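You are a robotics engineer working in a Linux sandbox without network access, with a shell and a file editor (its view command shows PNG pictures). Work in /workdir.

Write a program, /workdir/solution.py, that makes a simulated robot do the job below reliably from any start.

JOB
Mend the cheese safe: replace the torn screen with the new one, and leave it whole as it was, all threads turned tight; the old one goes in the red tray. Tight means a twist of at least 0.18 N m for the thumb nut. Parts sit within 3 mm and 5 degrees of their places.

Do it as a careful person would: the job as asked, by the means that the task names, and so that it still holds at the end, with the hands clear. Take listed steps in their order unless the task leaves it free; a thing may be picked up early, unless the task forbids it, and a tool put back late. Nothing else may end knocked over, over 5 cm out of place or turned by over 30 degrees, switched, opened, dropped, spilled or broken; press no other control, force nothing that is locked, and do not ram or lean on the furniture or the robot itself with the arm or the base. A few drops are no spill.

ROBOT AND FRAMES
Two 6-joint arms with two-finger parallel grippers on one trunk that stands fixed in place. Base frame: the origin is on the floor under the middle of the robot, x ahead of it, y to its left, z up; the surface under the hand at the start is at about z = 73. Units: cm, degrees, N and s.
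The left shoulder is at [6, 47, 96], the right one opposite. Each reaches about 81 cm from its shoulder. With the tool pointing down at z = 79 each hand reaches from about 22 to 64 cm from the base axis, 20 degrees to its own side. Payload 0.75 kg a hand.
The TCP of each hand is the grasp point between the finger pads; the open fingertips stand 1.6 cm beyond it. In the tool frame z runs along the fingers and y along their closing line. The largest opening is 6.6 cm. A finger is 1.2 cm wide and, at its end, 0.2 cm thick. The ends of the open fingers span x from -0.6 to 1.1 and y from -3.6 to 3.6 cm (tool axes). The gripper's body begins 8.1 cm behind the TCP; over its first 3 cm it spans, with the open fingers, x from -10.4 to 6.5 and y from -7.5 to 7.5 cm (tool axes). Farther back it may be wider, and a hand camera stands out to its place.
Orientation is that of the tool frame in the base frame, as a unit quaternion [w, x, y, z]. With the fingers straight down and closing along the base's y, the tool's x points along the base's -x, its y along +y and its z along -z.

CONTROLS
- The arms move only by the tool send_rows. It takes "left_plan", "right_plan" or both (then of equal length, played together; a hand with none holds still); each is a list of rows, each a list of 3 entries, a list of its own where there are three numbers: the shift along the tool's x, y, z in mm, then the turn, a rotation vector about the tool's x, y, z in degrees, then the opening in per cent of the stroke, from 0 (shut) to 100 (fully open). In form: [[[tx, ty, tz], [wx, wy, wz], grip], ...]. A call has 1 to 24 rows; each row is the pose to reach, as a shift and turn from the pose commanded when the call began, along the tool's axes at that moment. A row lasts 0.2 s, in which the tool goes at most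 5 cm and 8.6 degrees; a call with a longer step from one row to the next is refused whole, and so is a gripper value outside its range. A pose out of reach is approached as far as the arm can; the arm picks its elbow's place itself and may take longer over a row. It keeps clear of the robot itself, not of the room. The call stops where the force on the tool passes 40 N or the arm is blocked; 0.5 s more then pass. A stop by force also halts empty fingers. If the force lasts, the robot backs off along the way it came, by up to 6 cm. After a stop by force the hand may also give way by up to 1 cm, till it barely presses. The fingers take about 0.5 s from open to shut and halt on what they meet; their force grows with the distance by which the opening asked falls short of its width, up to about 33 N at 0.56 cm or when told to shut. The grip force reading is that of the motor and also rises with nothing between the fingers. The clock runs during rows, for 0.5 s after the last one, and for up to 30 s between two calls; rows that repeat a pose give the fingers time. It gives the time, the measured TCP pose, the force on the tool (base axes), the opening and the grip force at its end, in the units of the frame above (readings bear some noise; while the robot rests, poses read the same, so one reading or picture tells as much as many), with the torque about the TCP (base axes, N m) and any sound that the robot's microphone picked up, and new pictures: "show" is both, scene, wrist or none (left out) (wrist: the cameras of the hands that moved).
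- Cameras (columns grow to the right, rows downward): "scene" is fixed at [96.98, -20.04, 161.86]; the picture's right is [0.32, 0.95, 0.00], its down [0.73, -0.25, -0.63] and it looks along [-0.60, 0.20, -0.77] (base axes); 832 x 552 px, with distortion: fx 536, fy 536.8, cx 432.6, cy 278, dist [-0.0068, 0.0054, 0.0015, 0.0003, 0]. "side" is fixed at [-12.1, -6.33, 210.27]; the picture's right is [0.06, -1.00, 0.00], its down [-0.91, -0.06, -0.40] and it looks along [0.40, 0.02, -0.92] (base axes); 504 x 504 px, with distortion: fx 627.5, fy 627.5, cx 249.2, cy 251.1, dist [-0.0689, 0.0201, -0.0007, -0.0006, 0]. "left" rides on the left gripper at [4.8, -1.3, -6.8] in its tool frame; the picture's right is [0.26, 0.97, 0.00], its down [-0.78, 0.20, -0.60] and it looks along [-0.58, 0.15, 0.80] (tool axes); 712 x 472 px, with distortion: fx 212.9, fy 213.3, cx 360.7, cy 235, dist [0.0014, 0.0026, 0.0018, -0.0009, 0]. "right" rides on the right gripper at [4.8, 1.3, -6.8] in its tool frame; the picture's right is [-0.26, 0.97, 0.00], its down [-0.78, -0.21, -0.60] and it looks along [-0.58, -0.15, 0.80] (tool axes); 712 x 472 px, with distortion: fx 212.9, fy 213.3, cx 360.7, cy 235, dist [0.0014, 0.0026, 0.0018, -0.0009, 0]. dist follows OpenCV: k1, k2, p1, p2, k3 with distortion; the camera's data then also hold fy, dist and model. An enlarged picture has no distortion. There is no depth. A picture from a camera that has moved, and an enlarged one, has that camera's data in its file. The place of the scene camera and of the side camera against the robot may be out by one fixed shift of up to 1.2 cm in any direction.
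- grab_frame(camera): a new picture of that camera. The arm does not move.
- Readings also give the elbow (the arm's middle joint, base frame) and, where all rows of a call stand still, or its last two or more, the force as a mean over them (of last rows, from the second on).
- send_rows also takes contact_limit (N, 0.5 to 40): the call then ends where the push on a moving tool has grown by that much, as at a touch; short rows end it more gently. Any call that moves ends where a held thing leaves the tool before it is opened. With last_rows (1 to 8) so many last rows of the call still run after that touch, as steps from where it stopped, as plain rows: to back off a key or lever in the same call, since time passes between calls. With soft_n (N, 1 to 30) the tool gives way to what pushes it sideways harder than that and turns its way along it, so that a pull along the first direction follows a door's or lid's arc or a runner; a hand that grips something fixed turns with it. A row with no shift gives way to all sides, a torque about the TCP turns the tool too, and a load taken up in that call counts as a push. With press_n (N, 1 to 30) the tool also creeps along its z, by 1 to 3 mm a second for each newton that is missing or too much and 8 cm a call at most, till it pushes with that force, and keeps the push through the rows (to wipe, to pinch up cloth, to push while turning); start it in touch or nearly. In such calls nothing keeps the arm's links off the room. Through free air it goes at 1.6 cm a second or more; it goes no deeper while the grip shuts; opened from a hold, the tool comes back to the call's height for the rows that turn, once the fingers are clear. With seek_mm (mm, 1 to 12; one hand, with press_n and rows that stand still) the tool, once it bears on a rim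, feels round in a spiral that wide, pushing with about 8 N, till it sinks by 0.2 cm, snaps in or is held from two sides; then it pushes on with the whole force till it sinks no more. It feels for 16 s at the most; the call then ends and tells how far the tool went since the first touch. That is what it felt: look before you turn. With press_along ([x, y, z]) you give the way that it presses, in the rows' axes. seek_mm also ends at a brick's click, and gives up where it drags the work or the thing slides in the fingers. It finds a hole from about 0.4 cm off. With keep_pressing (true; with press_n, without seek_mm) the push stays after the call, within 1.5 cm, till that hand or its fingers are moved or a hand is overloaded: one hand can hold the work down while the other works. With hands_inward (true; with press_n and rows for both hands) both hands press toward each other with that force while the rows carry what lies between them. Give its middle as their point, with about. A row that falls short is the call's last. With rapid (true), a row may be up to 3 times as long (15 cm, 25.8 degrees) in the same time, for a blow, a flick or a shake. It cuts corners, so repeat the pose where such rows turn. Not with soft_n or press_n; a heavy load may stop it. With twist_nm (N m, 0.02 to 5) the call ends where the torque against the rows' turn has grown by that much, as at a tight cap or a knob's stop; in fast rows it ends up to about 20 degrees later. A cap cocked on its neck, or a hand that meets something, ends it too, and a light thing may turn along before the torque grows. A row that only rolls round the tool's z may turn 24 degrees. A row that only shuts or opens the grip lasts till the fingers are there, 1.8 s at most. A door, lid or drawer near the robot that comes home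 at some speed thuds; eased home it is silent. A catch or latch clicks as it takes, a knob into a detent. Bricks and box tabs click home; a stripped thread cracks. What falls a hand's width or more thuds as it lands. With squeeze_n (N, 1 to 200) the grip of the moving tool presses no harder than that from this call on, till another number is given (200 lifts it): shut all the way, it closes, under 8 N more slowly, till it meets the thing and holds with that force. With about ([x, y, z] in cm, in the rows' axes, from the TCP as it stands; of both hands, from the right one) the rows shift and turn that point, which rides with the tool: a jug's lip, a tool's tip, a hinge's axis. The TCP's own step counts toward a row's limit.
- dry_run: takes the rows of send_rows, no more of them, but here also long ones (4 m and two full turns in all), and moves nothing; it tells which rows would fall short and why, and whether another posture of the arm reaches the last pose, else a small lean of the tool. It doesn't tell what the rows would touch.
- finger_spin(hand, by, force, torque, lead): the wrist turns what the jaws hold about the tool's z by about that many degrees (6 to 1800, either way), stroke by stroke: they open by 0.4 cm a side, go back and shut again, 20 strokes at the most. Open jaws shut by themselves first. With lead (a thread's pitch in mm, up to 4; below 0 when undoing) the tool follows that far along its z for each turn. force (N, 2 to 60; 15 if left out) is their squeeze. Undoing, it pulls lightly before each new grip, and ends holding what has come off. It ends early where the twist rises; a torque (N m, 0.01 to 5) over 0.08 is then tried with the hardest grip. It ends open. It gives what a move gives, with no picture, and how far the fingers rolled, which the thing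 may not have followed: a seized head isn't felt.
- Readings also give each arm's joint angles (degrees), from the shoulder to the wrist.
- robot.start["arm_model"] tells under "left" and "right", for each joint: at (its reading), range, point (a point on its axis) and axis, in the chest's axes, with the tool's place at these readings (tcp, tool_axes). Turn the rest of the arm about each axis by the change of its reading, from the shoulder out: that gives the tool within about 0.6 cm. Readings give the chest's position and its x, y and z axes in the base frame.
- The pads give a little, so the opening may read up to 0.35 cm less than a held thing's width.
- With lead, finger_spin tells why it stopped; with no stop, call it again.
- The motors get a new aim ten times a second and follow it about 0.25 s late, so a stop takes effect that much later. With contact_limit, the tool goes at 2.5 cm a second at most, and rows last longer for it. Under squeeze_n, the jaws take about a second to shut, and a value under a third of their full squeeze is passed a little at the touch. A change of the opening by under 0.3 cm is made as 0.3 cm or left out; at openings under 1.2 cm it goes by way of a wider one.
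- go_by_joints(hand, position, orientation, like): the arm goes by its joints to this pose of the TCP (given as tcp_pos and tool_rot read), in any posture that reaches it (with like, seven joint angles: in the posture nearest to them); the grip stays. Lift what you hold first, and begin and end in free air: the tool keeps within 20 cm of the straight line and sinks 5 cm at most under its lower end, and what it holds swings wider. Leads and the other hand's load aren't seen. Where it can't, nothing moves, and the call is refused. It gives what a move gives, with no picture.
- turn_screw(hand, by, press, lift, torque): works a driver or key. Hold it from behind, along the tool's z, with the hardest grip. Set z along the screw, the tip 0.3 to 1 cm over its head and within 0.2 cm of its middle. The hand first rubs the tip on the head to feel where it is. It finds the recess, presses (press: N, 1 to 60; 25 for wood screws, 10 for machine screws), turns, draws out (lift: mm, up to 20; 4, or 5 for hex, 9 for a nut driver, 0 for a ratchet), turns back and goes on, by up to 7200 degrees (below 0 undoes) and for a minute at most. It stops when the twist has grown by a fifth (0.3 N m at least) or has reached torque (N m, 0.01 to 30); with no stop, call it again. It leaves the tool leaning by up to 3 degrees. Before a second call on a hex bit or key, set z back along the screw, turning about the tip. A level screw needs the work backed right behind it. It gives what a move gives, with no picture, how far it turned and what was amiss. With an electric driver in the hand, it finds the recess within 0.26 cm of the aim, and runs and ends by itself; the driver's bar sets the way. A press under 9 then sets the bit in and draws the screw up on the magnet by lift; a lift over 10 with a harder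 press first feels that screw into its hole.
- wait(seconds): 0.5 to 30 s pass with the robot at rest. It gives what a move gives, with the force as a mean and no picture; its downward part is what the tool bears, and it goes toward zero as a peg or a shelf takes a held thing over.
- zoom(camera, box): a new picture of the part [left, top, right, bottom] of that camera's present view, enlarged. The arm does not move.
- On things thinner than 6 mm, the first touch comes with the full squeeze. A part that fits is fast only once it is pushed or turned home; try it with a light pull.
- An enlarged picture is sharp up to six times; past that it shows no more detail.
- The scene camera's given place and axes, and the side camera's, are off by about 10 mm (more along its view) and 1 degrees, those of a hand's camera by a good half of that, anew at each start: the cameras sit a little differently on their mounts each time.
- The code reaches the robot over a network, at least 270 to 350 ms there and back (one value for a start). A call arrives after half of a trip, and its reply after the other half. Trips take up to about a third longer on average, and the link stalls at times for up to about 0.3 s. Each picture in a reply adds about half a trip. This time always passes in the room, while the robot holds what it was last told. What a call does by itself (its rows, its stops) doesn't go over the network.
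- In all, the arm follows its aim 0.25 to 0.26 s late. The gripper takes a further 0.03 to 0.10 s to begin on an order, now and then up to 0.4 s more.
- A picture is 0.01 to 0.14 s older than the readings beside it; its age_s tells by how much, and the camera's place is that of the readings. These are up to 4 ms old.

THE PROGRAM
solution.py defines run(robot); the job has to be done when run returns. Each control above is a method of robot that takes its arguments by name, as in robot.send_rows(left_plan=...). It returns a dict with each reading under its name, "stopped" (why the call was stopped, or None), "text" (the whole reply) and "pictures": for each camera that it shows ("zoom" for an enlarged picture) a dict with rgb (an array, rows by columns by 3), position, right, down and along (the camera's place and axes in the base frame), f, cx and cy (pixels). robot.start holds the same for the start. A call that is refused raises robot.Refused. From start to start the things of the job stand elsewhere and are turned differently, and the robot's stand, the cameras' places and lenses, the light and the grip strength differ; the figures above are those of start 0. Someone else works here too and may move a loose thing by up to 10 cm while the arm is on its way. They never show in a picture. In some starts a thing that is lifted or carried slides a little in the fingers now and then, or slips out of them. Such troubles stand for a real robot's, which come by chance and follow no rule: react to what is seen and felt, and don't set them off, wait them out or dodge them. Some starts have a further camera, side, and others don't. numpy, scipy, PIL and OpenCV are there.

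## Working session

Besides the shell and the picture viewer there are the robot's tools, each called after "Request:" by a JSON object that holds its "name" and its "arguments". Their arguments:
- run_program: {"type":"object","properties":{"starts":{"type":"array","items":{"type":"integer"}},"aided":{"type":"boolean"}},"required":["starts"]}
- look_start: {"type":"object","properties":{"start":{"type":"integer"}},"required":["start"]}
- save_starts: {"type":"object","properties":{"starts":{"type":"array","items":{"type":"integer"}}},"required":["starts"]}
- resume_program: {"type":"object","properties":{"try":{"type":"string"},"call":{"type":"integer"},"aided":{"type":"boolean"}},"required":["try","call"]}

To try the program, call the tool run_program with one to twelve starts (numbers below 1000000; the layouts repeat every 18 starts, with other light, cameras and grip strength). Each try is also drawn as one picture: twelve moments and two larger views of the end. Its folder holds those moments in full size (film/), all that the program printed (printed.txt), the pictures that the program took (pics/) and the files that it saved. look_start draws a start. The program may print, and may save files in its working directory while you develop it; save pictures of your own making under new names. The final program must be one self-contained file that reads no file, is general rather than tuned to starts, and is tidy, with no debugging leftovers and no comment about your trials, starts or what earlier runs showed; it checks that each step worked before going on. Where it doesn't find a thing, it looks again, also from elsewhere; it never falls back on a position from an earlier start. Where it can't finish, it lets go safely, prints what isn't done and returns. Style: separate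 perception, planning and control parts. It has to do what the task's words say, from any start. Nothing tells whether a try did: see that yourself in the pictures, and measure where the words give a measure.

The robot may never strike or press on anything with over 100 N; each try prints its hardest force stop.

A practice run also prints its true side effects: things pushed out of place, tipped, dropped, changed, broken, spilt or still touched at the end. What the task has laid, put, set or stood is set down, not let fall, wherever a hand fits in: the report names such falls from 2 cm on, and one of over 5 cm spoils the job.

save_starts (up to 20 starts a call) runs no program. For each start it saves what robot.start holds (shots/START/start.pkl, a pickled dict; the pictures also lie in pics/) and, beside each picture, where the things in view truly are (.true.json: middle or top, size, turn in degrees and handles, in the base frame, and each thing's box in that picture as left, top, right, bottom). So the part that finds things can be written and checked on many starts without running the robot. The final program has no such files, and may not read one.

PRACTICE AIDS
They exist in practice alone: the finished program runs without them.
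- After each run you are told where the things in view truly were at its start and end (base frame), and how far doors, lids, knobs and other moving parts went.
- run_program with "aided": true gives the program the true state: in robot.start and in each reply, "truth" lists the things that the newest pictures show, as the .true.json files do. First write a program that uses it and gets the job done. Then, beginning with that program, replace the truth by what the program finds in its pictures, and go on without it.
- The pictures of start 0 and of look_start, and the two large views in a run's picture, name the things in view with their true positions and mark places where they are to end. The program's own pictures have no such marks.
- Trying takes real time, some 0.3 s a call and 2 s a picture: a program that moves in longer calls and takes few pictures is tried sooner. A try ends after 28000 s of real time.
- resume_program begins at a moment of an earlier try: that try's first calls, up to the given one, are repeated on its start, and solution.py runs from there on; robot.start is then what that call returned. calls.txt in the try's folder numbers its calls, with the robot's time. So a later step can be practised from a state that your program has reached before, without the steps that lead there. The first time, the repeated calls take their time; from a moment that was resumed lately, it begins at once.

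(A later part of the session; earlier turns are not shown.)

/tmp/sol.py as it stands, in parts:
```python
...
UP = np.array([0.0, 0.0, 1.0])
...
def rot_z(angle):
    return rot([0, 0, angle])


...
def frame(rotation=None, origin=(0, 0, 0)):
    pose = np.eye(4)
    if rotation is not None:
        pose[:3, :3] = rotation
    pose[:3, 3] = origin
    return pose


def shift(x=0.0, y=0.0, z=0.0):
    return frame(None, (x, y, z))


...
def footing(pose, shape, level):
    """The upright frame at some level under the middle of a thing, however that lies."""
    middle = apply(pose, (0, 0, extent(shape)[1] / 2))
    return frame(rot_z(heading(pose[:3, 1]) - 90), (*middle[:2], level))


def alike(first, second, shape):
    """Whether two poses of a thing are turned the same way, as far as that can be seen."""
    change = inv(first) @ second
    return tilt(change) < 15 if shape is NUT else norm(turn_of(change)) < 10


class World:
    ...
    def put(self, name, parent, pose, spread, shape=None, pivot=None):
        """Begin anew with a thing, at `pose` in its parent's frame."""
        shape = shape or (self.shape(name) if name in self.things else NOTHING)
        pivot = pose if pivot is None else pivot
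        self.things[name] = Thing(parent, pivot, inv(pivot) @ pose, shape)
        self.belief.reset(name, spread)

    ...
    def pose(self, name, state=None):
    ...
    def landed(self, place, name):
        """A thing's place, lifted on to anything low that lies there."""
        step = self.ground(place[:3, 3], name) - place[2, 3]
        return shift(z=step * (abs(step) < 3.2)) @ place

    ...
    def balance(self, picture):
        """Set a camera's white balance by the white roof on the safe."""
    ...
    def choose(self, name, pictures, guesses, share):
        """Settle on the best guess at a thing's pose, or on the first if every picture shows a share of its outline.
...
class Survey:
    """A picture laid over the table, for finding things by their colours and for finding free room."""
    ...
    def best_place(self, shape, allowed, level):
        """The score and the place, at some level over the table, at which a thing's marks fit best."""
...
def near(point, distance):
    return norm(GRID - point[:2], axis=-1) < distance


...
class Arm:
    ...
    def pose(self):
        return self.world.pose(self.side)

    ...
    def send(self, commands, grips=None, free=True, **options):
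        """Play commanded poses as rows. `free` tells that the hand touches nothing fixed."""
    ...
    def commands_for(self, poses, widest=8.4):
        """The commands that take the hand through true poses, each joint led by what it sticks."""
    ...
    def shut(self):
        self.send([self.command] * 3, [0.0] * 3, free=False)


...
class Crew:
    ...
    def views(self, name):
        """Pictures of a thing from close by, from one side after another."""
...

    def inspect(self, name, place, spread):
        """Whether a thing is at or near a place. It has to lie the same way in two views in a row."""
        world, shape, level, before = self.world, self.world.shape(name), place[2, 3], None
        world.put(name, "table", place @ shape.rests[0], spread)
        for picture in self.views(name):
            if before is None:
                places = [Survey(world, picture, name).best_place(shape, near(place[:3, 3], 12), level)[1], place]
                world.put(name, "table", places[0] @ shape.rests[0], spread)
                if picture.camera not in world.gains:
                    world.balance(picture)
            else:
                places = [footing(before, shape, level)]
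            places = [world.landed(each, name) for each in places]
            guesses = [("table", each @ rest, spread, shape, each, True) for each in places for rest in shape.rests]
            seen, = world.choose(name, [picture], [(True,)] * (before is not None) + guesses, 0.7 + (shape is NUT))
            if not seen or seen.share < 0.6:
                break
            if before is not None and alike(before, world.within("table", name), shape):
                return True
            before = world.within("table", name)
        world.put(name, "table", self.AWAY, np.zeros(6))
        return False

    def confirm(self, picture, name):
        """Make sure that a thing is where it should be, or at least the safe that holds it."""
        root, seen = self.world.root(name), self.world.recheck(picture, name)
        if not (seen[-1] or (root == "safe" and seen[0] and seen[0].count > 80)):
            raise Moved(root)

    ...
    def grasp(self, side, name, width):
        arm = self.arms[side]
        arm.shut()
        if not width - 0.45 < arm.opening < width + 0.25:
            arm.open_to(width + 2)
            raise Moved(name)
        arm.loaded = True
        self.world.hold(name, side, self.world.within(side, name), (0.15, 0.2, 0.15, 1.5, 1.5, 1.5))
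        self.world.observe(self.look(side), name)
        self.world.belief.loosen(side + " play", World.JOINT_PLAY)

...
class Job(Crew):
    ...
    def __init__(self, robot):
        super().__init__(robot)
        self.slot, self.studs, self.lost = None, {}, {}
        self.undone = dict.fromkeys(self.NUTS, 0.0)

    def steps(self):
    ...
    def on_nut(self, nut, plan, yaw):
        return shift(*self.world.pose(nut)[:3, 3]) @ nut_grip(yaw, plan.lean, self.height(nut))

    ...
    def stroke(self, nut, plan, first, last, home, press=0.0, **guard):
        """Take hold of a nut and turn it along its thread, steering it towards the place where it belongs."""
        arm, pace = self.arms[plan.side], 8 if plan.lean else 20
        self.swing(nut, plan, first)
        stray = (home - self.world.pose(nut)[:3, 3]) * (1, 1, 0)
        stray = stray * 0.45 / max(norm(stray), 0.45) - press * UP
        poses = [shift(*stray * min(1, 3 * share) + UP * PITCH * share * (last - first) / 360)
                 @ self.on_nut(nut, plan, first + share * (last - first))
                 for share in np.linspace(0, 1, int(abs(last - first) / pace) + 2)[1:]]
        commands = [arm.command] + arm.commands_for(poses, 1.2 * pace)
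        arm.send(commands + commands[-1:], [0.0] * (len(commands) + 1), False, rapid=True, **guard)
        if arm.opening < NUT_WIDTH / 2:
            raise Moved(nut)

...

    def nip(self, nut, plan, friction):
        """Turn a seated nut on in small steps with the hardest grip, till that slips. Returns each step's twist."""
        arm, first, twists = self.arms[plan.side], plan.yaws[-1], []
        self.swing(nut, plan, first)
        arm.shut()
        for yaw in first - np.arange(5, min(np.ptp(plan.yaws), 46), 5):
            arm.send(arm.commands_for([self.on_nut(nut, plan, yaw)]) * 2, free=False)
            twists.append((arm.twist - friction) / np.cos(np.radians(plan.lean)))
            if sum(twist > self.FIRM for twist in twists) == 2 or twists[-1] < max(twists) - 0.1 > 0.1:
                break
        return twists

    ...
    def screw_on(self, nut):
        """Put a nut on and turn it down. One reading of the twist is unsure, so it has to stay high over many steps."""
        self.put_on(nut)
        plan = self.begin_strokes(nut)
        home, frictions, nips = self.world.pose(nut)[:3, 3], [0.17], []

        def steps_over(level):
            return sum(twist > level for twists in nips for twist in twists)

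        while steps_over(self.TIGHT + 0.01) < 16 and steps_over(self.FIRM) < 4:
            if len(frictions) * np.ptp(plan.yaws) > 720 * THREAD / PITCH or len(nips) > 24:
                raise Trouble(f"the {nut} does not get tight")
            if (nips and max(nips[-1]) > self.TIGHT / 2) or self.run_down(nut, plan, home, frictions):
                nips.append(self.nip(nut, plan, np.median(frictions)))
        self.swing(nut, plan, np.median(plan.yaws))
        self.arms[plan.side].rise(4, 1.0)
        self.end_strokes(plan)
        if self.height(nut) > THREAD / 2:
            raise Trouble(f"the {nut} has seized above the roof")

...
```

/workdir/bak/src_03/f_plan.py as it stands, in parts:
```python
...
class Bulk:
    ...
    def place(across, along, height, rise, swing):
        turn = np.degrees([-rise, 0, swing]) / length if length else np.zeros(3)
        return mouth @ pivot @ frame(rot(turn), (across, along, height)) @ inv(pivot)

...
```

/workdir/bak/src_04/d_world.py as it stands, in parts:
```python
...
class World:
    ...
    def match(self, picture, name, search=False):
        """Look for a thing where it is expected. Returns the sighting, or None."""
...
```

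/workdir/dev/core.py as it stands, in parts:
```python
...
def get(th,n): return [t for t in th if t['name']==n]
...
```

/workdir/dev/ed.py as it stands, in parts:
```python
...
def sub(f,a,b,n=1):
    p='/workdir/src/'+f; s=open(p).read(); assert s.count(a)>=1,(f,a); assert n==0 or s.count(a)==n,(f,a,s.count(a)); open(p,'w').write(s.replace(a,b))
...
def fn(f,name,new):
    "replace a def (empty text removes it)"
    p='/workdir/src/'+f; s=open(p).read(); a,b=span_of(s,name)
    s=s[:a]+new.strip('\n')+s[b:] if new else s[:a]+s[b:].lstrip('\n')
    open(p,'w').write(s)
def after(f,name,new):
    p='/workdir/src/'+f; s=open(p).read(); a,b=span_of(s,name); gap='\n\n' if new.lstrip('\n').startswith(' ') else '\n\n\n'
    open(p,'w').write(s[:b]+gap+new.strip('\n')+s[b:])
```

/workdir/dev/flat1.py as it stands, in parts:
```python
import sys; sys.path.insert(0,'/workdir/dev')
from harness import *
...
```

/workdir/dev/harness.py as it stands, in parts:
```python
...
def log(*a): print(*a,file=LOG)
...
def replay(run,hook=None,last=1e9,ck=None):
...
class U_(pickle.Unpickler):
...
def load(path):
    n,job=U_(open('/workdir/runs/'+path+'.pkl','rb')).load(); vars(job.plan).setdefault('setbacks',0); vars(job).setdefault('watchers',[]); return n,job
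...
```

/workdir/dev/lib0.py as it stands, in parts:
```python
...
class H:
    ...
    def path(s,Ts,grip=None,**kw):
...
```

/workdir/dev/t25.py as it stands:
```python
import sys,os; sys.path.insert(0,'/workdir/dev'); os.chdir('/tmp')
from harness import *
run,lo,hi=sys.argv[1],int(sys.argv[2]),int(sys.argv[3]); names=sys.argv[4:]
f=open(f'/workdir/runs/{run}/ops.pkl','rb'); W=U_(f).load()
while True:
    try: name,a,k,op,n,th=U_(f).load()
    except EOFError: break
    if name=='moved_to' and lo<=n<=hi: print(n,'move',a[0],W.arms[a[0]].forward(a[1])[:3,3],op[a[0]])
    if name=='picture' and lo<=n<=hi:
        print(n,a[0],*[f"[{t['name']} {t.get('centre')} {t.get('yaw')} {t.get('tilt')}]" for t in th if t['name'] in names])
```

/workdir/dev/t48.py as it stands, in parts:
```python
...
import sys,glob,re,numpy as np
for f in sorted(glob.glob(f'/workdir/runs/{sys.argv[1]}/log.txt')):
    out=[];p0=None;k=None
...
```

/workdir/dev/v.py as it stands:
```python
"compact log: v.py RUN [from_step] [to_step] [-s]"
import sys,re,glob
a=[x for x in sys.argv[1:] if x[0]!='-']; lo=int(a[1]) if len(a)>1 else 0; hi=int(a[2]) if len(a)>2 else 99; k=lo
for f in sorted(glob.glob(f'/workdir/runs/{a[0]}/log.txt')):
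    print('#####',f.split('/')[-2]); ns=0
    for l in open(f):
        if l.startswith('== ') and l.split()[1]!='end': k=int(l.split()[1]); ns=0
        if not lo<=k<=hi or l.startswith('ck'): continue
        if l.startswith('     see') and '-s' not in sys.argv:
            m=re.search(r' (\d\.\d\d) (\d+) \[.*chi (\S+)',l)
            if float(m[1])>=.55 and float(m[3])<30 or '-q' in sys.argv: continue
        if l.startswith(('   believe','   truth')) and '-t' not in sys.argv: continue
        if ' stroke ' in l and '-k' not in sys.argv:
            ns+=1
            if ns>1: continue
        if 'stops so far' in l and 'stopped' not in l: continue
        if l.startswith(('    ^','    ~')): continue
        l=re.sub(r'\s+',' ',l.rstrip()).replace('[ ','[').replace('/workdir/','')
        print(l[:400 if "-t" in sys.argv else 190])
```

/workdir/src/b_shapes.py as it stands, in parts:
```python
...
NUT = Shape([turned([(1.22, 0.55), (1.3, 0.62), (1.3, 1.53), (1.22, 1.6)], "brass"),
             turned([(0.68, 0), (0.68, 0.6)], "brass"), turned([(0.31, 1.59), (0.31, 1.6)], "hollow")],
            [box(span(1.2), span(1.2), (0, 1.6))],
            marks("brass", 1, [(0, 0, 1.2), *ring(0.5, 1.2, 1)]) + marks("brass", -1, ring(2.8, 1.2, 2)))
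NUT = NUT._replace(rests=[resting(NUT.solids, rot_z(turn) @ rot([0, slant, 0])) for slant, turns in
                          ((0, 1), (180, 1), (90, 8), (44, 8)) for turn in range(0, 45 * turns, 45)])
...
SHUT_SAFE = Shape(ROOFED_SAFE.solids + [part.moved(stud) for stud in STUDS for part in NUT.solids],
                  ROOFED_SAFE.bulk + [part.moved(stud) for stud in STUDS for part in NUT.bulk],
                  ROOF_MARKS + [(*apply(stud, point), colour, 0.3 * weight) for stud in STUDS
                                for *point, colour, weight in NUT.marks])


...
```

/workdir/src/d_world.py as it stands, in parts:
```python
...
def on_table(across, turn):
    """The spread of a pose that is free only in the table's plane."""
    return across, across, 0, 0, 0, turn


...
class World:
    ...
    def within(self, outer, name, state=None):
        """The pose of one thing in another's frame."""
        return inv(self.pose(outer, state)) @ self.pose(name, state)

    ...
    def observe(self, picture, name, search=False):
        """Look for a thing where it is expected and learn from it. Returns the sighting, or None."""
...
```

```bash
cd /workdir && python dev/t41.py '036_start1[89][0-58]' 2>&1 | cut -c1-250; grep -h " nip " runs/036_start18[0-2]/log.txt | cut -c1-140
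```

```text
## start180
  second s-60/0 s-61/0 n84/0(0.37) n2/1(0.22) n27/0(0.42) n1/0(0.22) n0/1(0.28) n1/0(0.25)
  first s79/0 s78/0 n45/0(42.0) s79/0 s79/0 s79/0 s78/0 n45/0(42.0) s79/0 n39/-1(42.0) n3/0(42.0) n2/0(42.0) n1/0(42.0) n2/0(42.0) n1/0(42.0) n2/0(42.0) n1/0(42.0) n2/0(42.0) n2/0(42.0) n2/0(42.0) n0/0(42.0) n2/0(42.0) n1/1(42.0) n2/0(42.0) n3/-1(42.
## start181
  second s-61/1 s-60/-1 n85/1(0.2) n17/1(0.28) n1/0(0.26) n2/0(0.25) n1/1(0.3) n1/0(0.24) n1/1(0.24) n1/0(0.22) n1/0(0.35)
  first s77/0 s76/-1 n53/0(42.0) n13/0(42.0) n5/1(42.0) n2/0(42.0)
## start182
  second s-61/0 s-60/0 n106/2(0.24) n5/0(0.3) n8/2(0.33) n0/0(0.2) n1/0(0.25) n1/0(0.23) n1/0(0.31)
  first s139/0 s142/0 n83/0(30.0) n5/0(30.0) n2/0(30.0)
## start183
  second s-60/0 s-61/0 n93/0(0.38) n3/0(0.41) n24/1(0.42) n3/0(0.36)
  first s-60/0 s-60/0 n77/0(0.32) n2/0(0.3) n2/1(0.35) n38/0(0.2) n19/1(0.2) n-6/2(0.21) n7/0(0.24) n3/2(0.17) n7/1(0.15) n6/2(0.2) n6/0(0.22) n5/1(0.25) n3/1(0.2) n3/0(0.31) n7/0(0.23) n1/2(0.21) n5/0(0.24) n7/0(0.21) n3/1(0.17) n4/1(0.28)
## start184
  second s-61/0 s-63/0 n77/-1(0.21) n1/0(0.29) n4/0(0.31) n6/1(0.43) n28/0(0.45)
  first s130/1 s136/0 n52/0(42.0) n17/0(42.0) n0/0(42.0) n0/0(42.0) n0/0(42.0) n6/0(42.0) n1/0(42.0)
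## start185
  second s-60/0 s-61/0 n86/0(0.41) n31/0(0.4) n1/0(0.31) n2/0(0.3)
  first s126/0 s127/-1 n8/1(42.0) n10/0(42.0) n14/0(42.0) n12/0(42.0) n16/-1(42.0) n18/1(42.0)
## start188
  second s-60/0 s-58/-1 n87/0(0.39) n1/0(0.33) n1/0(0.32) n1/0(0.32) n1/1(0.4)
  first s-60/0 s-60/0 n140/0(0.26) n1/0(0.25) n1/0(0.25) n0/1(0.38) n1/1(0.28) n1/1(0.31) n1/1(0.29) n2/0(0.37) n1/1(0.37)
## start190
  second s-60/0 s-60/0 n80/0(0.38) n0/0(0.24) n1/0(0.27) n0/0(0.22) n0/0(0.28) n1/-1(0.24) n2/0(0.42) n11/0(0.32)
  first s173/1 s174/0 n121/0(6.0) n5/0(6.0) n1/0(6.0) n0/0(6.0) n1/0(6.0) n0/0(6.0)
## start191
  second s-61/0 s-60/0 n87/1(0.31) n21/0(0.34) n1/0(0.22) n-1/1(0.21) n1/0(0.2) n3/0(0.38)
  first s-60/0 s-59/0 n82/0(0.3) n1/0(0.25) n0/0(0.29) n0/2(0.28) n2/1(0.27) n1/0(0.35) n1/1(0.34) n3/0(0.31) n1/1(0.33)
## start194
  second s156/0 s157/0 n163/0(24.0) n1/0(24.0) n25/0(24.0)
  first s162/0 s165/0 n50/0(6.0) n8/0(6.0) n1/0(6.0) n5/0(6.0) n1/0(6.0)
n601 t1213.8 nip second nut -0.05 0.19 [0.08 0.07 0.11 0.28 0.37 0.34 0.28 0.22] 0
n608 t1222.6 nip second nut -0.05 0.19 [0.22 0.17 0.09] 0
n619 t1236.3 nip second nut -0.06 0.19 [0.18 0.27 0.3  0.34 0.42 0.39 0.39 0.1 ] 0
n625 t1244.2 nip second nut -0.06 0.19 [0.22 0.16 0.07] 0
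n633 t1253.9 nip second nut -0.07 0.19 [0.28 0.2  0.11] 0
n640 t1262.8 nip second nut -0.06 0.19 [0.23 0.25 0.24 0.07] 0
n808 t1639.3 nip first nut 0.11 0.15 [-0.05 -0.19 -0.2  -0.32 -0.36 -0.12 -0.17 -0.14 -0.08] 42
n834 t1695.7 nip first nut 0.01 0.15 [-0.04 -0.18 -0.35 -0.41 -0.23 -0.01 -0.08 -0.06  0.02] 42
n854 t1730.2 nip first nut -0.0 0.15 [ 0.03 -0.13 -0.17 -0.27  0.15 -0.03  0.16  0.13  0.25] 42
n868 t1747.9 nip first nut -0.0 0.15 [-0.11 -0.02  0.09  0.02  0.02 -0.04 -0.09 -0.01  0.17] 42
n881 t1764.7 nip first nut 0.0 0.15 [-0.02 -0.12  0.08  0.11  0.02 -0.03  0.01 -0.06  0.07] 42
n894 t1781.5 nip first nut -0.0 0.15 [-0.16 -0.22  0.02  0.06  0.11  0.04 -0.04 -0.05  0.14] 42
n907 t1798.3 nip first nut -0.0 0.15 [-0.08 -0.22 -0.07  0.07  0.06  0.1   0.04 -0.05  0.01] 42
n919 t1814.2 nip first nut -0.0 0.15 [ 0.05 -0.05 -0.22  0.11  0.17 -0.01  0.03  0.02 -0.12] 42
n931 t1830.1 nip first nut 0.0 0.15 [-0.06 -0.1  -0.27 -0.05  0.09  0.05  0.01 -0.04 -0.03] 42
n943 t1845.9 nip first nut 0.0 0.15 [ 0.04 -0.12 -0.24 -0.17  0.2   0.06  0.03  0.05 -0.02] 42
n954 t1860.6 nip first nut -0.0 0.15 [-0.01 -0.03 -0.26 -0.14  0.13  0.2   0.29  0.09] 42
n967 t1877.1 nip first nut 0.0 0.15 [ 0.08 -0.   -0.21 -0.26  0.06  0.22  0.12  0.13  0.03] 42
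n979 t1893.1 nip first nut 0.01 0.15 [ 0.01 -0.04 -0.15 -0.12 -0.04  0.14  0.18  0.16  0.03] 42
n984 t1900.6 nip first nut 0.0 0.15 [0.2  0.09] 42
n995 t1914.4 nip first nut 0.0 0.15 [ 0.19  0.08 -0.06 -0.23 -0.16  0.06  0.38  0.24] 42
n1007 t1929.9 nip first nut -0.0 0.15 [ 0.16  0.01 -0.03 -0.12 -0.2   0.03  0.13  0.21  0.02] 42
n1019 t1945.7 nip first nut 0.0 0.15 [ 0.13  0.09 -0.04 -0.07 -0.11 -0.11  0.13  0.27  0.12] 42
n1031 t1961.5 nip first nut 0.0 0.15 [ 0.12  0.13  0.02  0.   -0.02 -0.03  0.11  0.35  0.17] 42
n1043 t1977.1 nip first nut 0.01 0.15 [ 0.03  0.18  0.07 -0.02  0.04 -0.16  0.04  0.13  0.26] 42
n1056 t1994.1 nip first nut 0.01 0.15 [ 0.1   0.17  0.11 -0.02  0.1  -0.11 -0.07  0.21  0.29] 42
n1068 t2009.9 nip first nut 0.01 0.15 [-0.18  0.05  0.12 -0.01 -0.04  0.   -0.2   0.03  0.37] 42
n554 t1158.5 nip second nut 0.02 0.16 [ 0.2   0.15 -0.04] 0
n563 t1169.9 nip second nut 0.01 0.16 [0.14 0.23 0.26 0.17 0.28 0.02] 0
n573 t1182.0 nip second nut 0.01 0.16 [0.07 0.07 0.22 0.26 0.12] 0
n581 t1193.2 nip second nut 0.01 0.16 [0.1  0.09 0.13 0.25 0.13] 0
n590 t1205.6 nip second nut 0.0 0.16 [-0.02  0.09  0.14  0.3   0.26  0.04] 0
n601 t1220.3 nip second nut 0.0 0.16 [ 0.15 -0.02  0.12  0.24  0.23 -0.01] 0
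n609 t1230.8 nip second nut 0.0 0.16 [0.04 0.16 0.23 0.24 0.03] 0
n616 t1240.4 nip second nut 0.0 0.16 [ 0.22 -0.05] 0
n627 t1253.9 nip second nut 0.0 0.16 [ 0.17  0.15 -0.05  0.13  0.22  0.35  0.08] 0
n792 t1673.8 nip first nut -0.01 -0.02 [0.27 0.43 0.29] 42
n801 t1685.4 nip first nut -0.02 -0.02 [0.3  0.21 0.42 0.46 0.54 0.38] 42
n806 t1692.4 nip first nut -0.02 -0.02 [0.55 0.51] 42
n813 t1701.3 nip first nut -0.02 -0.02 [0.5  0.55 0.47 0.34] 42
n541 t1191.5 nip second nut -0.02 0.15 [0.15 0.22 0.24 0.08] 0
n551 t1205.0 nip second nut -0.02 0.15 [0.19 0.3  0.28 0.26 0.09] 0
n561 t1219.3 nip second nut -0.03 0.15 [ 0.13  0.18  0.27  0.29  0.33  0.33 -0.  ] 0
n572 t1234.4 nip second nut -0.07 0.15 [ 0.16  0.12  0.2   0.18  0.11 -0.04] 0
n582 t1247.3 nip second nut -0.03 0.15 [0.13 0.07 0.16 0.25 0.02] 0
n590 t1258.9 nip second nut -0.02 0.15 [0.19 0.23 0.09] 0
n598 t1270.0 nip second nut -0.03 0.15 [0.31 0.22 0.11] 0
n714 t1613.8 nip first nut -0.04 0.05 [0.15 0.14 0.24 0.22 0.25 0.33 0.36 0.43 0.42] 30
n722 t1625.2 nip first nut -0.03 0.05 [0.14 0.34 0.47 0.54 0.38] 30
n731 t1637.8 nip first nut -0.03 0.05 [0.22 0.12 0.43 0.42 0.36 0.23] 30
```

```bash
cd /workdir && for s in 185 186 191; do echo "### $s"; python dev/v.py 036_start$s 2 11 -q | grep -v " felt \| ends " | grep -B4 -A7 SETBACK | cut -c1-170; done; grep -h "SETBACK" runs/03[0-4]*/log.txt | sed 's/^n[0-9]* t[0-9.]* //; s/row [0-9]*//; s/left\|right//g' | cut -c1-90 | sort | uniq -c | sort -rn | head -20
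```

```text
### 185
== 8 put the roof back n364 t795.8 real 1487
n364 t795.8 take roof left -7.73 12
n375 t819.5 grasp roof left 2.7 32.9
 !! call 380 send_rows {'stopped': 'stopped in row 5 (left hand): the held thing left the tool; the commanded pose is now the measured one'}
n380 t827.0 SETBACK Stopped('the left arm stopped in row 5 (left hand): the held thing left the tool; the commanded pose is now the measured one')
n385 t834.3 found roof table [50.86 40.68 72.74 0.09 -0.12 28.01] 0.15
n385 t834.3 take roof left 16.98 12
n393 t845.9 grasp roof left 2.66 32.5
n434 t931.6 pushed -0.3 [0.04 0.04 0.11 -0.01 -0.11 -0.04] [5.8 -6.9 9.4]
n437 t936.6 seated [0. 0.01 0.03 0.06 -0.17 -0.02]
== 9 screw the second nut back on n437 t936.6 real 1690
n437 t936.6 take second nut left -1.1 0
### 186
== 10 screw the first nut back on n559 t1176.6 real 2340
n559 t1176.6 take first nut right 16.54 36
n572 t1196.3 grasp first nut right 2.45 31.9
n600 t1246.9 pushed -0.3 [0.1 0.07 0.7 0.45 -0.87 -0.06] [0.5 0.7 9.1]
n600 t1246.9 SETBACK Trouble('the first nut has jammed')
n603 t1251.4 park first nut [42. -17. 72.92]
n613 t1272.4 take first nut right 64.6 36
n622 t1289.8 grasp first nut right 2.45 32.1
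n654 t1351.8 pushed -0.3 [-0.07 -0.05 -0. -0.21 -0.06 0.25] [-2.9 -4. 4.7]
n657 t1355.9 plan right 42 1.17 101.17
n673 t1389.8 stroke first nut 0.56 [0.09 0.07 -0.3 ] 0.12 [-12.1 -18.8 2.9] 2.45
 !! call 738 send_rows {'stopped': 'stopped in row 11 (right hand): the torque grew by the amount asked; the commanded pose is now the measured one'}
### 191
== 5 pull out the torn screen n212 t450.4 real 867
n216 t460.4 tear 0 [3.82 4.02]
n228 t480.0 grasp torn screen left 0.58 33.0
 !! call 230 send_rows {'stopped': 'stopped in row 15 (left hand): the held thing left the tool; the commanded pose is now the measured one'}
n230 t484.8 SETBACK Stopped('the left arm stopped in row 15 (left hand): the held thing left the tool; the commanded pose is now the measured one')
n235 t493.6 found torn screen safe [33.58 6.68 75.31 -0.1 -0.32 -26.11] 0.33
n243 t507.8 grasp torn screen left 0.58 33.0
== 6 lay the torn screen in the tray n247 t513.5 real 930
n264 t539.5 grasp torn screen right 0.58 33.0
n286 t581.6 found torn screen table [41.59 -30.08 73.58 -68.88 -69.92 -67.61] 90.51
== 7 put in the new screen n286 t581.6 real 1018
n286 t581.6 hold left [-0. -0. 12.52 -127.28 -127.28 -0. ]
     18 SETBACK Moved('the safe is not where it was')
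     16 SETBACK Stopped('the  arm stopped in  ( hand): the held thing  the tool; the commanded pos
      7 SETBACK Moved('the new screen is not where it was')
      6 SETBACK Stopped('injected drop')
      5 SETBACK Moved('the torn screen is not where it was')
      4 SETBACK Trouble('neither hand can take the second nut')
      4 SETBACK Stopped('the  arm stopped in  ( hand): the force on the tool passed its limit at 4
      4 SETBACK Moved('the first nut is not where it was')
      1 SETBACK Trouble('the new screen would not go into its place')
      1 SETBACK Trouble('the new screen has jammed')
      1 SETBACK Trouble('the  arm cannot take the pose that is needed')
      1 SETBACK Stopped('the  arm stopped in  ( hand): the force on the tool passed its limit at 5
      1 SETBACK Moved('the holder is not where it was')
```

```bash
cd /workdir && cat > dev/t49.py <<'EOF'
"natural slips: what, how long after the grasp"
import sys,glob,re
seen=set()
for f in sorted(glob.glob('/workdir/runs/*/log.txt')):
    g=None; step=None; L=open(f).read().split('\n'); run=f.split('/')[-2]
    for i,l in enumerate(L):
        if l.startswith('== '): step=l.split()[1]
        m=re.match(r'n(\d+) t([\d.]+) grasp (.*?) (left|right)',l)
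        if m: g=m
        if 'held thing left' in l and l.startswith('  !!'):
            nx=next((x for x in L[i+1:i+3] if re.match(r'n\d+ t',x)),'')
            t=float(re.match(r'n\d+ t([\d.]+)',nx)[1]) if nx else None
            fd=next((x for x in L[i+1:i+900] if ' found ' in x),'')
            print(run,'step',step,g and g[3],'dt',t and g and round(t-float(g[2]),1),'|',' '.join(fd.split()[3:])[:70])
EOF
python dev/t49.py; ls runs | sed 's/_start.*//' | uniq -c | tr '\n' ' '; grep -l "held thing left" runs/033*/calls.txt; grep -h "held thing left" runs/033*/calls.txt | cut -c1-200
```

```text
013_start8 step 4 None dt None | 
021_start10 step 10 None dt None | 
023_start2 step 11 first nut dt 3.3 | first nut [ 50.35 -46.93 72.86 0.81 -0.12 -90. ]
028_start10 step 7 new screen dt 665.3 | 
028_start14 step 3 second nut dt 12.5 | 
028_start17 step 4 roof dt 3.5 | 
028_start6 step 10 second nut dt 540.7 | 
028_start6 step 10 second nut dt 581.4 | 
028_start6 step 10 second nut dt 633.8 | 
028_start6 step 10 second nut dt 711.9 | 
028_start6 step 10 second nut dt 809.1 | 
029_start5 step 8 roof dt 6.6 | roof [ 42.72 6.86 72.4 4.35 -12.79 -0.19]
030_start0 step 9 second nut dt 228.9 | 
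030_start1 step 8 roof dt 3.7 | roof table [48.02 54.86 72.89 -0.13 0.09 15.43] 0.15
030_start12 step 2 first nut dt 3.4 | first nut safe [44.13 13.01 90.08 0.03 -0.06 49.91] 0.07
030_start12 step 2 first nut dt 55.5 | torn screen table [ 72.22 -20.74 74.05 -39.36 -84.29 -38.45] 90.69
030_start17 step 10 first nut dt 3.0 | first nut table [ 46.28 -17.43 72.86 0. 0. -49.57] 0.0
030_start8 step 9 second nut dt 3.2 | second nut table [ 32.36 21.12 73.53 -20.76 31.78 48.07] 36.81
030_start8 step 9 second nut dt 183.6 | first nut table [ 35.94 -38.51 73.14 -0. -0. -91.01] 0.0
030_start8 step 10 first nut dt 3.4 | first nut table [ 39.63 -39.28 74.81 131.68 121.92 0.16] 179.45
032_start28 step 3 second nut dt 3.1 | second nut safe [ 40.35 17.02 89.89 0.11 0.28 -35.71] 0.3
032_start28 step 3 second nut dt 51.5 | torn screen table [ 61.08 -21.12 73.53 17.2 -88.33 17.48] 89.52
032_start31 step 4 roof dt 3.0 | roof safe [42.67 2.97 88.08 -0.01 0.16 13.43] 0.16
034_start113 step 5 torn screen dt 3.3 | torn screen safe [ 38.29 8.63 75.12 -0.1 -0.2 -18.3 ] 0.22
034_start114 step 3 second nut dt 4.7 | second nut safe [32. 13.07 89.74 0.13 0.26 7.05] 0.29
034_start114 step 3 second nut dt 57.2 | roof table [40.06 5.36 90.39 0.11 0.18 15.61] 0.21
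034_start114 step 4 roof dt 8.3 | roof table [40.06 5.36 90.39 0.11 0.18 15.61] 0.21
034_start122 step 9 second nut dt 331.9 | 
036_start183 step 10 first nut dt 260.4 | 
036_start185 step 8 roof dt 7.5 | roof table [50.86 40.68 72.74 0.09 -0.12 28.01] 0.15
036_start191 step 5 torn screen dt 4.8 | torn screen safe [ 33.58 6.68 75.31 -0.1 -0.32 -26.11] 0.33
036_start196 step 2 first nut dt 17.1 | 
      1 002       1 003       3 004       1 005       1 006       1 007       3 008       1 009       3 010       3 011       3 012       3 013       1 014       1 015       1 016       1 017       1 018       1 019       1 020       1 021       1 022       9 023       1 024       1 025       1 026       1 027      12 028      12 029      12 030      12 032      12 033      10 034       4 035      12 036 
```

```bash
cd /workdir && cat > dev/t50.py <<'EOF'
"merit of the two diagonals in the first close views"
import sys,os; sys.path.insert(0,'/workdir/dev'); os.chdir('/tmp')
from harness import *
import harness; harness.SAVE[0]=False
from copy import deepcopy
for run in sorted(glob.glob(f'/workdir/runs/{sys.argv[1]}')):
    run=run.split('/')[-1]; out=[]
    def hook(W,R,name,a,r):
        if name=='picture': hook.p=r
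        if name=='choose' and a[0]=='safe':
            m=[]
            for turn in (0,90):
                V=deepcopy(W); V.put('safe','table',W.within('table','safe')@frame(rot_z(turn)),on_table(2,5),SHUT_SAFE); s=V.observe(hook.p,'safe',True)
                m.append(f'{s.share:.2f}/{s.share**2*s.count:.0f}' if s else '-')
            out.append(' vs '.join(m))
    replay(run,hook,last=11); print(run,' | '.join(out))
EOF
time python dev/t50.py '03[46]*'
```

```text
034_start101 0.95/310 vs 0.78/170 | 0.94/287 vs 0.78/157
034_start104 0.85/243 vs 0.69/127 | 0.96/280 vs 0.75/143
034_start112 0.96/283 vs 0.75/149 | 0.95/284 vs 0.77/153
034_start113 0.94/255 vs 0.74/137 | 0.91/260 vs 0.78/152
034_start114 0.94/272 vs 0.73/137 | 0.91/247 vs 0.73/128
034_start115 0.96/264 vs 0.74/129 | 0.94/287 vs 0.76/156
034_start116 0.91/251 vs 0.78/160 | 0.95/299 vs 0.76/156
034_start117 0.96/304 vs 0.79/162 | 0.94/275 vs 0.81/161
034_start119 0.93/220 vs 0.75/126 | 0.94/276 vs 0.81/171
034_start122 0.94/322 vs 0.76/175 | 0.94/275 vs 0.75/146
036_start180 0.97/346 vs 0.79/182 | 0.94/277 vs 0.76/143
036_start181 0.97/278 vs 0.76/143 | 0.95/272 vs 0.77/142
036_start182 0.95/294 vs 0.77/151 | 0.91/246 vs 0.71/117
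036_start183 0.91/278 vs 0.74/146 | 0.90/264 vs 0.73/135
036_start184 0.95/282 vs 0.77/159 | 0.95/296 vs 0.81/181
036_start185 0.97/269 vs 0.75/138 | 0.91/271 vs 0.76/152
036_start186 0.97/259 vs 0.74/128 | 0.94/312 vs 0.76/165
036_start188 0.96/293 vs 0.80/166 | 0.95/291 vs 0.76/155
036_start190 0.93/231 vs 0.78/134 | 0.96/296 vs 0.81/166
036_start191 0.87/210 vs 0.69/105 | 0.92/253 vs 0.78/152
036_start194 0.84/218 vs 0.71/134 | 0.96/278 vs 0.75/143
036_start196 0.77/156 vs 0.96/287 | 0.76/149 vs 0.97/290
real	0m58.600s
user	0m57.181s
sys	0m2.056s
```

```bash
cd /workdir && cat > /tmp/e2.py <<'EOF'
import sys; sys.path.insert(0,'/workdir/dev')
from ed import *
sub('b_shapes.py','''                                for *point, colour, weight in NUT.marks])
''','''                                for *point, colour, weight in NUT.marks],
                  [frame(rot_z(turn)) for turn in range(0, 180, 15)])
''')
fn('h_crew.py','inspect','''
    def inspect(self, name, place, spread):
        """Whether a thing is at or near a place. It has to lie the same way in two views in a row.

        A nut, or the safe with its nuts, also fits well in wrong poses, so all of their poses are compared.
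        """
        world, shape, level, before = self.world, self.world.shape(name), place[2, 3], None
        enough = 1.0 if shape is NUT or shape is SHUT_SAFE else 0.7
        world.put(name, "table", place @ shape.rests[0], spread)
        for picture in self.views(name):
            if before is None:
                places = [Survey(world, picture, name).best_place(shape, near(place[:3, 3], 12), level)[1], place]
                world.put(name, "table", places[0] @ shape.rests[0], spread)
                if picture.camera not in world.gains:
                    world.balance(picture)
            else:
                places = [footing(before, shape, level)]
            places = [world.landed(each, name) for each in places]
            guesses = [("table", each @ rest, spread, shape, each, True) for each in places for rest in shape.rests]
            seen, = world.choose(name, [picture], [(True,)] * (before is not None) + guesses, enough)
            if not seen or seen.share < 0.6:
                break
            if before is not None and alike(before, world.within("table", name), shape):
                return True
            before = world.within("table", name)
        world.put(name, "table", self.AWAY, np.zeros(6))
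        return False
''')
sub('i_job.py','''        self.undone = dict.fromkeys(self.NUTS, 0.0)
''','''        self.undone, self.nips = dict.fromkeys(self.NUTS, 0.0), {nut: [] for nut in self.NUTS}
''')
after('i_job.py','swing','''
    def homeward(self, nut, home):
        """A small shift that steers a nut, and with it the safe, back towards its place."""
        stray = (home - self.world.pose(nut)[:3, 3]) * (1, 1, 0)
        return stray * 0.45 / max(norm(stray), 0.45)
''')
sub('i_job.py','''        """Take hold of a nut and turn it along its thread, steering it towards the place where it belongs."""''','''        """Take hold of a nut and turn it along its thread."""''')
sub('i_job.py','''        stray = (home - self.world.pose(nut)[:3, 3]) * (1, 1, 0)
        stray = stray * 0.45 / max(norm(stray), 0.45) - press * UP
''','''        stray = self.homeward(nut, home) - press * UP
''')
sub('i_job.py','''    def nip(self, nut, plan, friction):''','''    def nip(self, nut, plan, home, friction):''')
sub('i_job.py','''        arm.shut()
        for yaw in first - np.arange(5, min(np.ptp(plan.yaws), 46), 5):
            arm.send(arm.commands_for([self.on_nut(nut, plan, yaw)]) * 2, free=False)
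''','''        arm.shut()
        steer = shift(*self.homeward(nut, home))
        for yaw in first - np.arange(5, min(np.ptp(plan.yaws), 46), 5):
            arm.send(arm.commands_for([steer @ self.on_nut(nut, plan, yaw)]) * 2, free=False)
''')
sub('i_job.py','''self.world.pose(nut)[:3, 3], [0.17], []''','''self.world.pose(nut)[:3, 3], [0.17], self.nips[nut]''')
sub('i_job.py','''self.nip(nut, plan, np.median(frictions))''','''self.nip(nut, plan, home, np.median(frictions))''')
EOF
python /tmp/e2.py && python dev/build.py /tmp/sol.py && sed -i 's/vars(job).setdefault(.watchers.,\[\]); return/vars(job).setdefault("watchers",[]); vars(job).setdefault("nips",{n:[] for n in job.NUTS}); return/' dev/harness.py && grep -n "^def load" -A1 dev/harness.py
cat > dev/t51.py <<'EOF'
"true safe drift per stroke/nip"
import sys,os; sys.path.insert(0,'/workdir/dev'); os.chdir('/tmp')
from harness import *
for run in sorted(glob.glob(f'/workdir/runs/{sys.argv[1]}')):
    f=open(run+'/ops.pkl','rb'); U_(f).load(); T={}
    while True:
        try: name,a,k,o,n,th=U_(f).load()
        except EOFError: break
        if th and get(th,'cheese safe'): t=get(th,'cheese safe')[0]; T[n]=np.array([*t['centre'][:2],t['yaw']])
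    ns=np.array(sorted(T)); step=None; prev=None; acc={}
    for l in open(run+'/log.txt'):
        if l.startswith('== '): step=l.split()[1]
        m=re.match(r'n(\d+) t\S+ (\w+)',l)
        if m and step in('9','10') and (ns>int(m[1])).any():
            cur=T[ns[ns>int(m[1])][0]]
            if prev is not None: acc[step,m[2]]=acc.get((step,m[2]),0)+cur-prev
            prev=cur
    print(run.split('_')[-1],' '.join(f'{s}{k}:{norm(d[:2]):.1f}/{d[2]:.0f}' for (s,k),d in acc.items() if norm(d[:2])>.15 or abs(d[2])>1))
EOF
python dev/t51.py '036*'
```

```text
unused ['run']
undefined []
unknown attrs []
long [] lines 2459
95:def load(path):
96-    n,job=U_(open('/workdir/runs/'+path+'.pkl','rb')).load(); vars(job.plan).setdefault('setbacks',0); vars(job).setdefault("watchers",[]); vars(job).setdefault("nips",{n:[] for n in job.NUTS}); return n,job
start180 9nip:0.4/-2 10stroke:0.6/2 10nip:0.4/1
start181 9nip:0.7/-4 10felt:0.4/-1 10stroke:0.4/1
start182 9nip:0.9/-4 10felt:0.2/1 10stroke:0.4/0
start183 10nip:2.4/-14 10SETBACK:0.3/-1
start184 9nip:0.4/0 10stroke:0.5/0
start185 9stroke:0.3/-1 10stroke:0.4/1
start186 9stroke:0.3/2 9nip:0.2/1 10felt:0.2/0 10stroke:0.5/1 10nip:0.2/0
start188 10nip:0.8/-5
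start190 9nip:0.2/1
start191 9stroke:0.2/0 9nip:0.5/-2 10nip:0.8/-5
start194 9stroke:0.2/0
start196 
```

```bash
cd /workdir && grep -h "  !! " runs/03[0-6]*/log.txt | sed 's/^ *!! call [0-9]* //; s/row [0-9]*//; s/left\|right//g; s/[0-9.]\+/N/g' | cut -c1-140 | sort | uniq -c | sort -rn | head -20; sed -n '676,682p;730,738p' runs/036_start183/calls.txt | cut -c1-260; python dev/t25.py 036_start183 655 770 "thumb nut" "cheese safe" | grep -v move | cut -c1-200
```

```text
     75 send_rows {'stopped': 'stopped in  ( hand): the torque grew by the amount asked; the commanded pose is now the measured one'}
     20 send_rows {'stopped': 'stopped in  ( hand): the held thing  the tool; the commanded pose is now the measured one'}
      9 send_rows {'stopped': 'stopped in  ( hand): the force on the tool passed its limit at N N (the readings are from after the stop); the comman
      3 send_rows {'heard': 'thud'}
      1 wait {'stopped': 'stopped ( hand): the force on the tool passed its limit at N N (the readings are from after the stop); the commanded pose 
      1 send_rows {'stopped': 'stopped in  ( hand): the force on the tool passed its limit at N N (the readings are from after the stop) (hand on th
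      1 send_rows {'heard': 'thud, thud, thud'}
      1 send_rows {'heard': 'thud, thud'}
676 1437.6 s send_rows
677 1438.8 s send_rows
678 1440.0 s send_rows
679 1441.6 s send_rows
680 1442.8 s send_rows
681 1444.0 s send_rows
682 1445.6 s send_rows
730 1506.1 s send_rows
731 1507.3 s send_rows
732 1508.5 s send_rows
733 1509.7 s send_rows
734 1510.9 s send_rows
735 1512.1 s send_rows
736 1513.8 s send_rows
737 1515.1 s wait
738 1517.1 s send_rows
657 right [cheese safe [45.4, -0.6, 81.8] -115.0 0] [thumb nut [41.6, 9.7, 90.0] 56.0 0] [thumb nut [49.2, -10.8, 90.1] -4.0 0]
663 right [cheese safe [45.4, -0.6, 81.8] -115.0 0] [thumb nut [41.6, 9.7, 90.0] 56.0 0] [thumb nut [49.3, -10.8, 90.0] 56.0 0]
667 right [cheese safe [45.4, -0.6, 81.8] -115.0 0] [thumb nut [41.6, 9.7, 90.0] 56.0 0] [thumb nut [49.2, -10.9, 90.0] -2.0 0]
680 right [cheese safe [45.4, -0.6, 81.8] -115.0 0] [thumb nut [41.7, 9.7, 90.0] 55.0 0] [thumb nut [49.2, -10.9, 90.0] -21.0 0]
691 right [cheese safe [45.4, -0.7, 81.8] -115.0 0] [thumb nut [41.7, 9.7, 90.0] 55.0 0] [thumb nut [49.1, -11.0, 90.0] -23.0 0]
702 right [cheese safe [45.3, -0.7, 81.8] -116.0 0] [thumb nut [41.7, 9.7, 90.0] 55.0 0] [thumb nut [48.9, -11.0, 90.0] -26.0 0]
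714 right [cheese safe [45.3, -0.7, 81.8] -116.0 0] [thumb nut [41.7, 9.7, 90.0] 54.0 0] [thumb nut [48.9, -11.1, 90.0] -64.0 0]
726 right [cheese safe [45.2, -0.7, 81.8] -117.0 0] [thumb nut [41.7, 9.7, 90.0] 54.0 0] [thumb nut [48.7, -11.1, 90.0] -84.0 0]
743 left [cheese safe [45.0, -0.9, 81.8] -118.0 0] [thumb nut [41.8, 9.6, 90.0] 52.0 0] [thumb nut [48.2, -11.4, 90.0] -88.0 0]
748 right [cheese safe [45.0, -0.9, 81.8] -118.0 0] [thumb nut [41.8, 9.6, 90.0] 52.0 0] [thumb nut [48.2, -11.4, 90.0] -88.0 0]
750 right [cheese safe [45.0, -0.9, 81.8] -118.0 0] [thumb nut [41.8, 9.6, 90.0] 52.0 0] [thumb nut [48.2, -11.4, 90.0] -88.0 0]
752 right [cheese safe [45.0, -0.9, 81.8] -118.0 0] [thumb nut [41.8, 9.6, 90.0] 52.0 0] [thumb nut [48.2, -11.4, 90.0] -88.0 0]
754 right [cheese safe [45.0, -0.9, 81.8] -118.0 0] [thumb nut [41.8, 9.6, 90.0] 52.0 0] [thumb nut [48.2, -11.4, 90.0] -88.0 0]
758 right [cheese safe [45.0, -0.9, 81.8] -118.0 0] [thumb nut [41.8, 9.6, 90.0] 52.0 0] [thumb nut [48.2, -11.4, 90.0] -71.0 0]
769 right [cheese safe [44.9, -0.9, 81.8] -119.0 0] [thumb nut [41.8, 9.6, 90.0] 52.0 0] [thumb nut [48.0, -11.4, 90.0] -80.0 0]
```

```bash
cd /workdir && cp -r src bak/src_12 && cp /tmp/sol.py bak/solution_12.py && cat solution.py
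```

```text
import sys; sys.path.insert(0,'/workdir/dev')
from harness import *
def run(robot):
    auto(robot)
```

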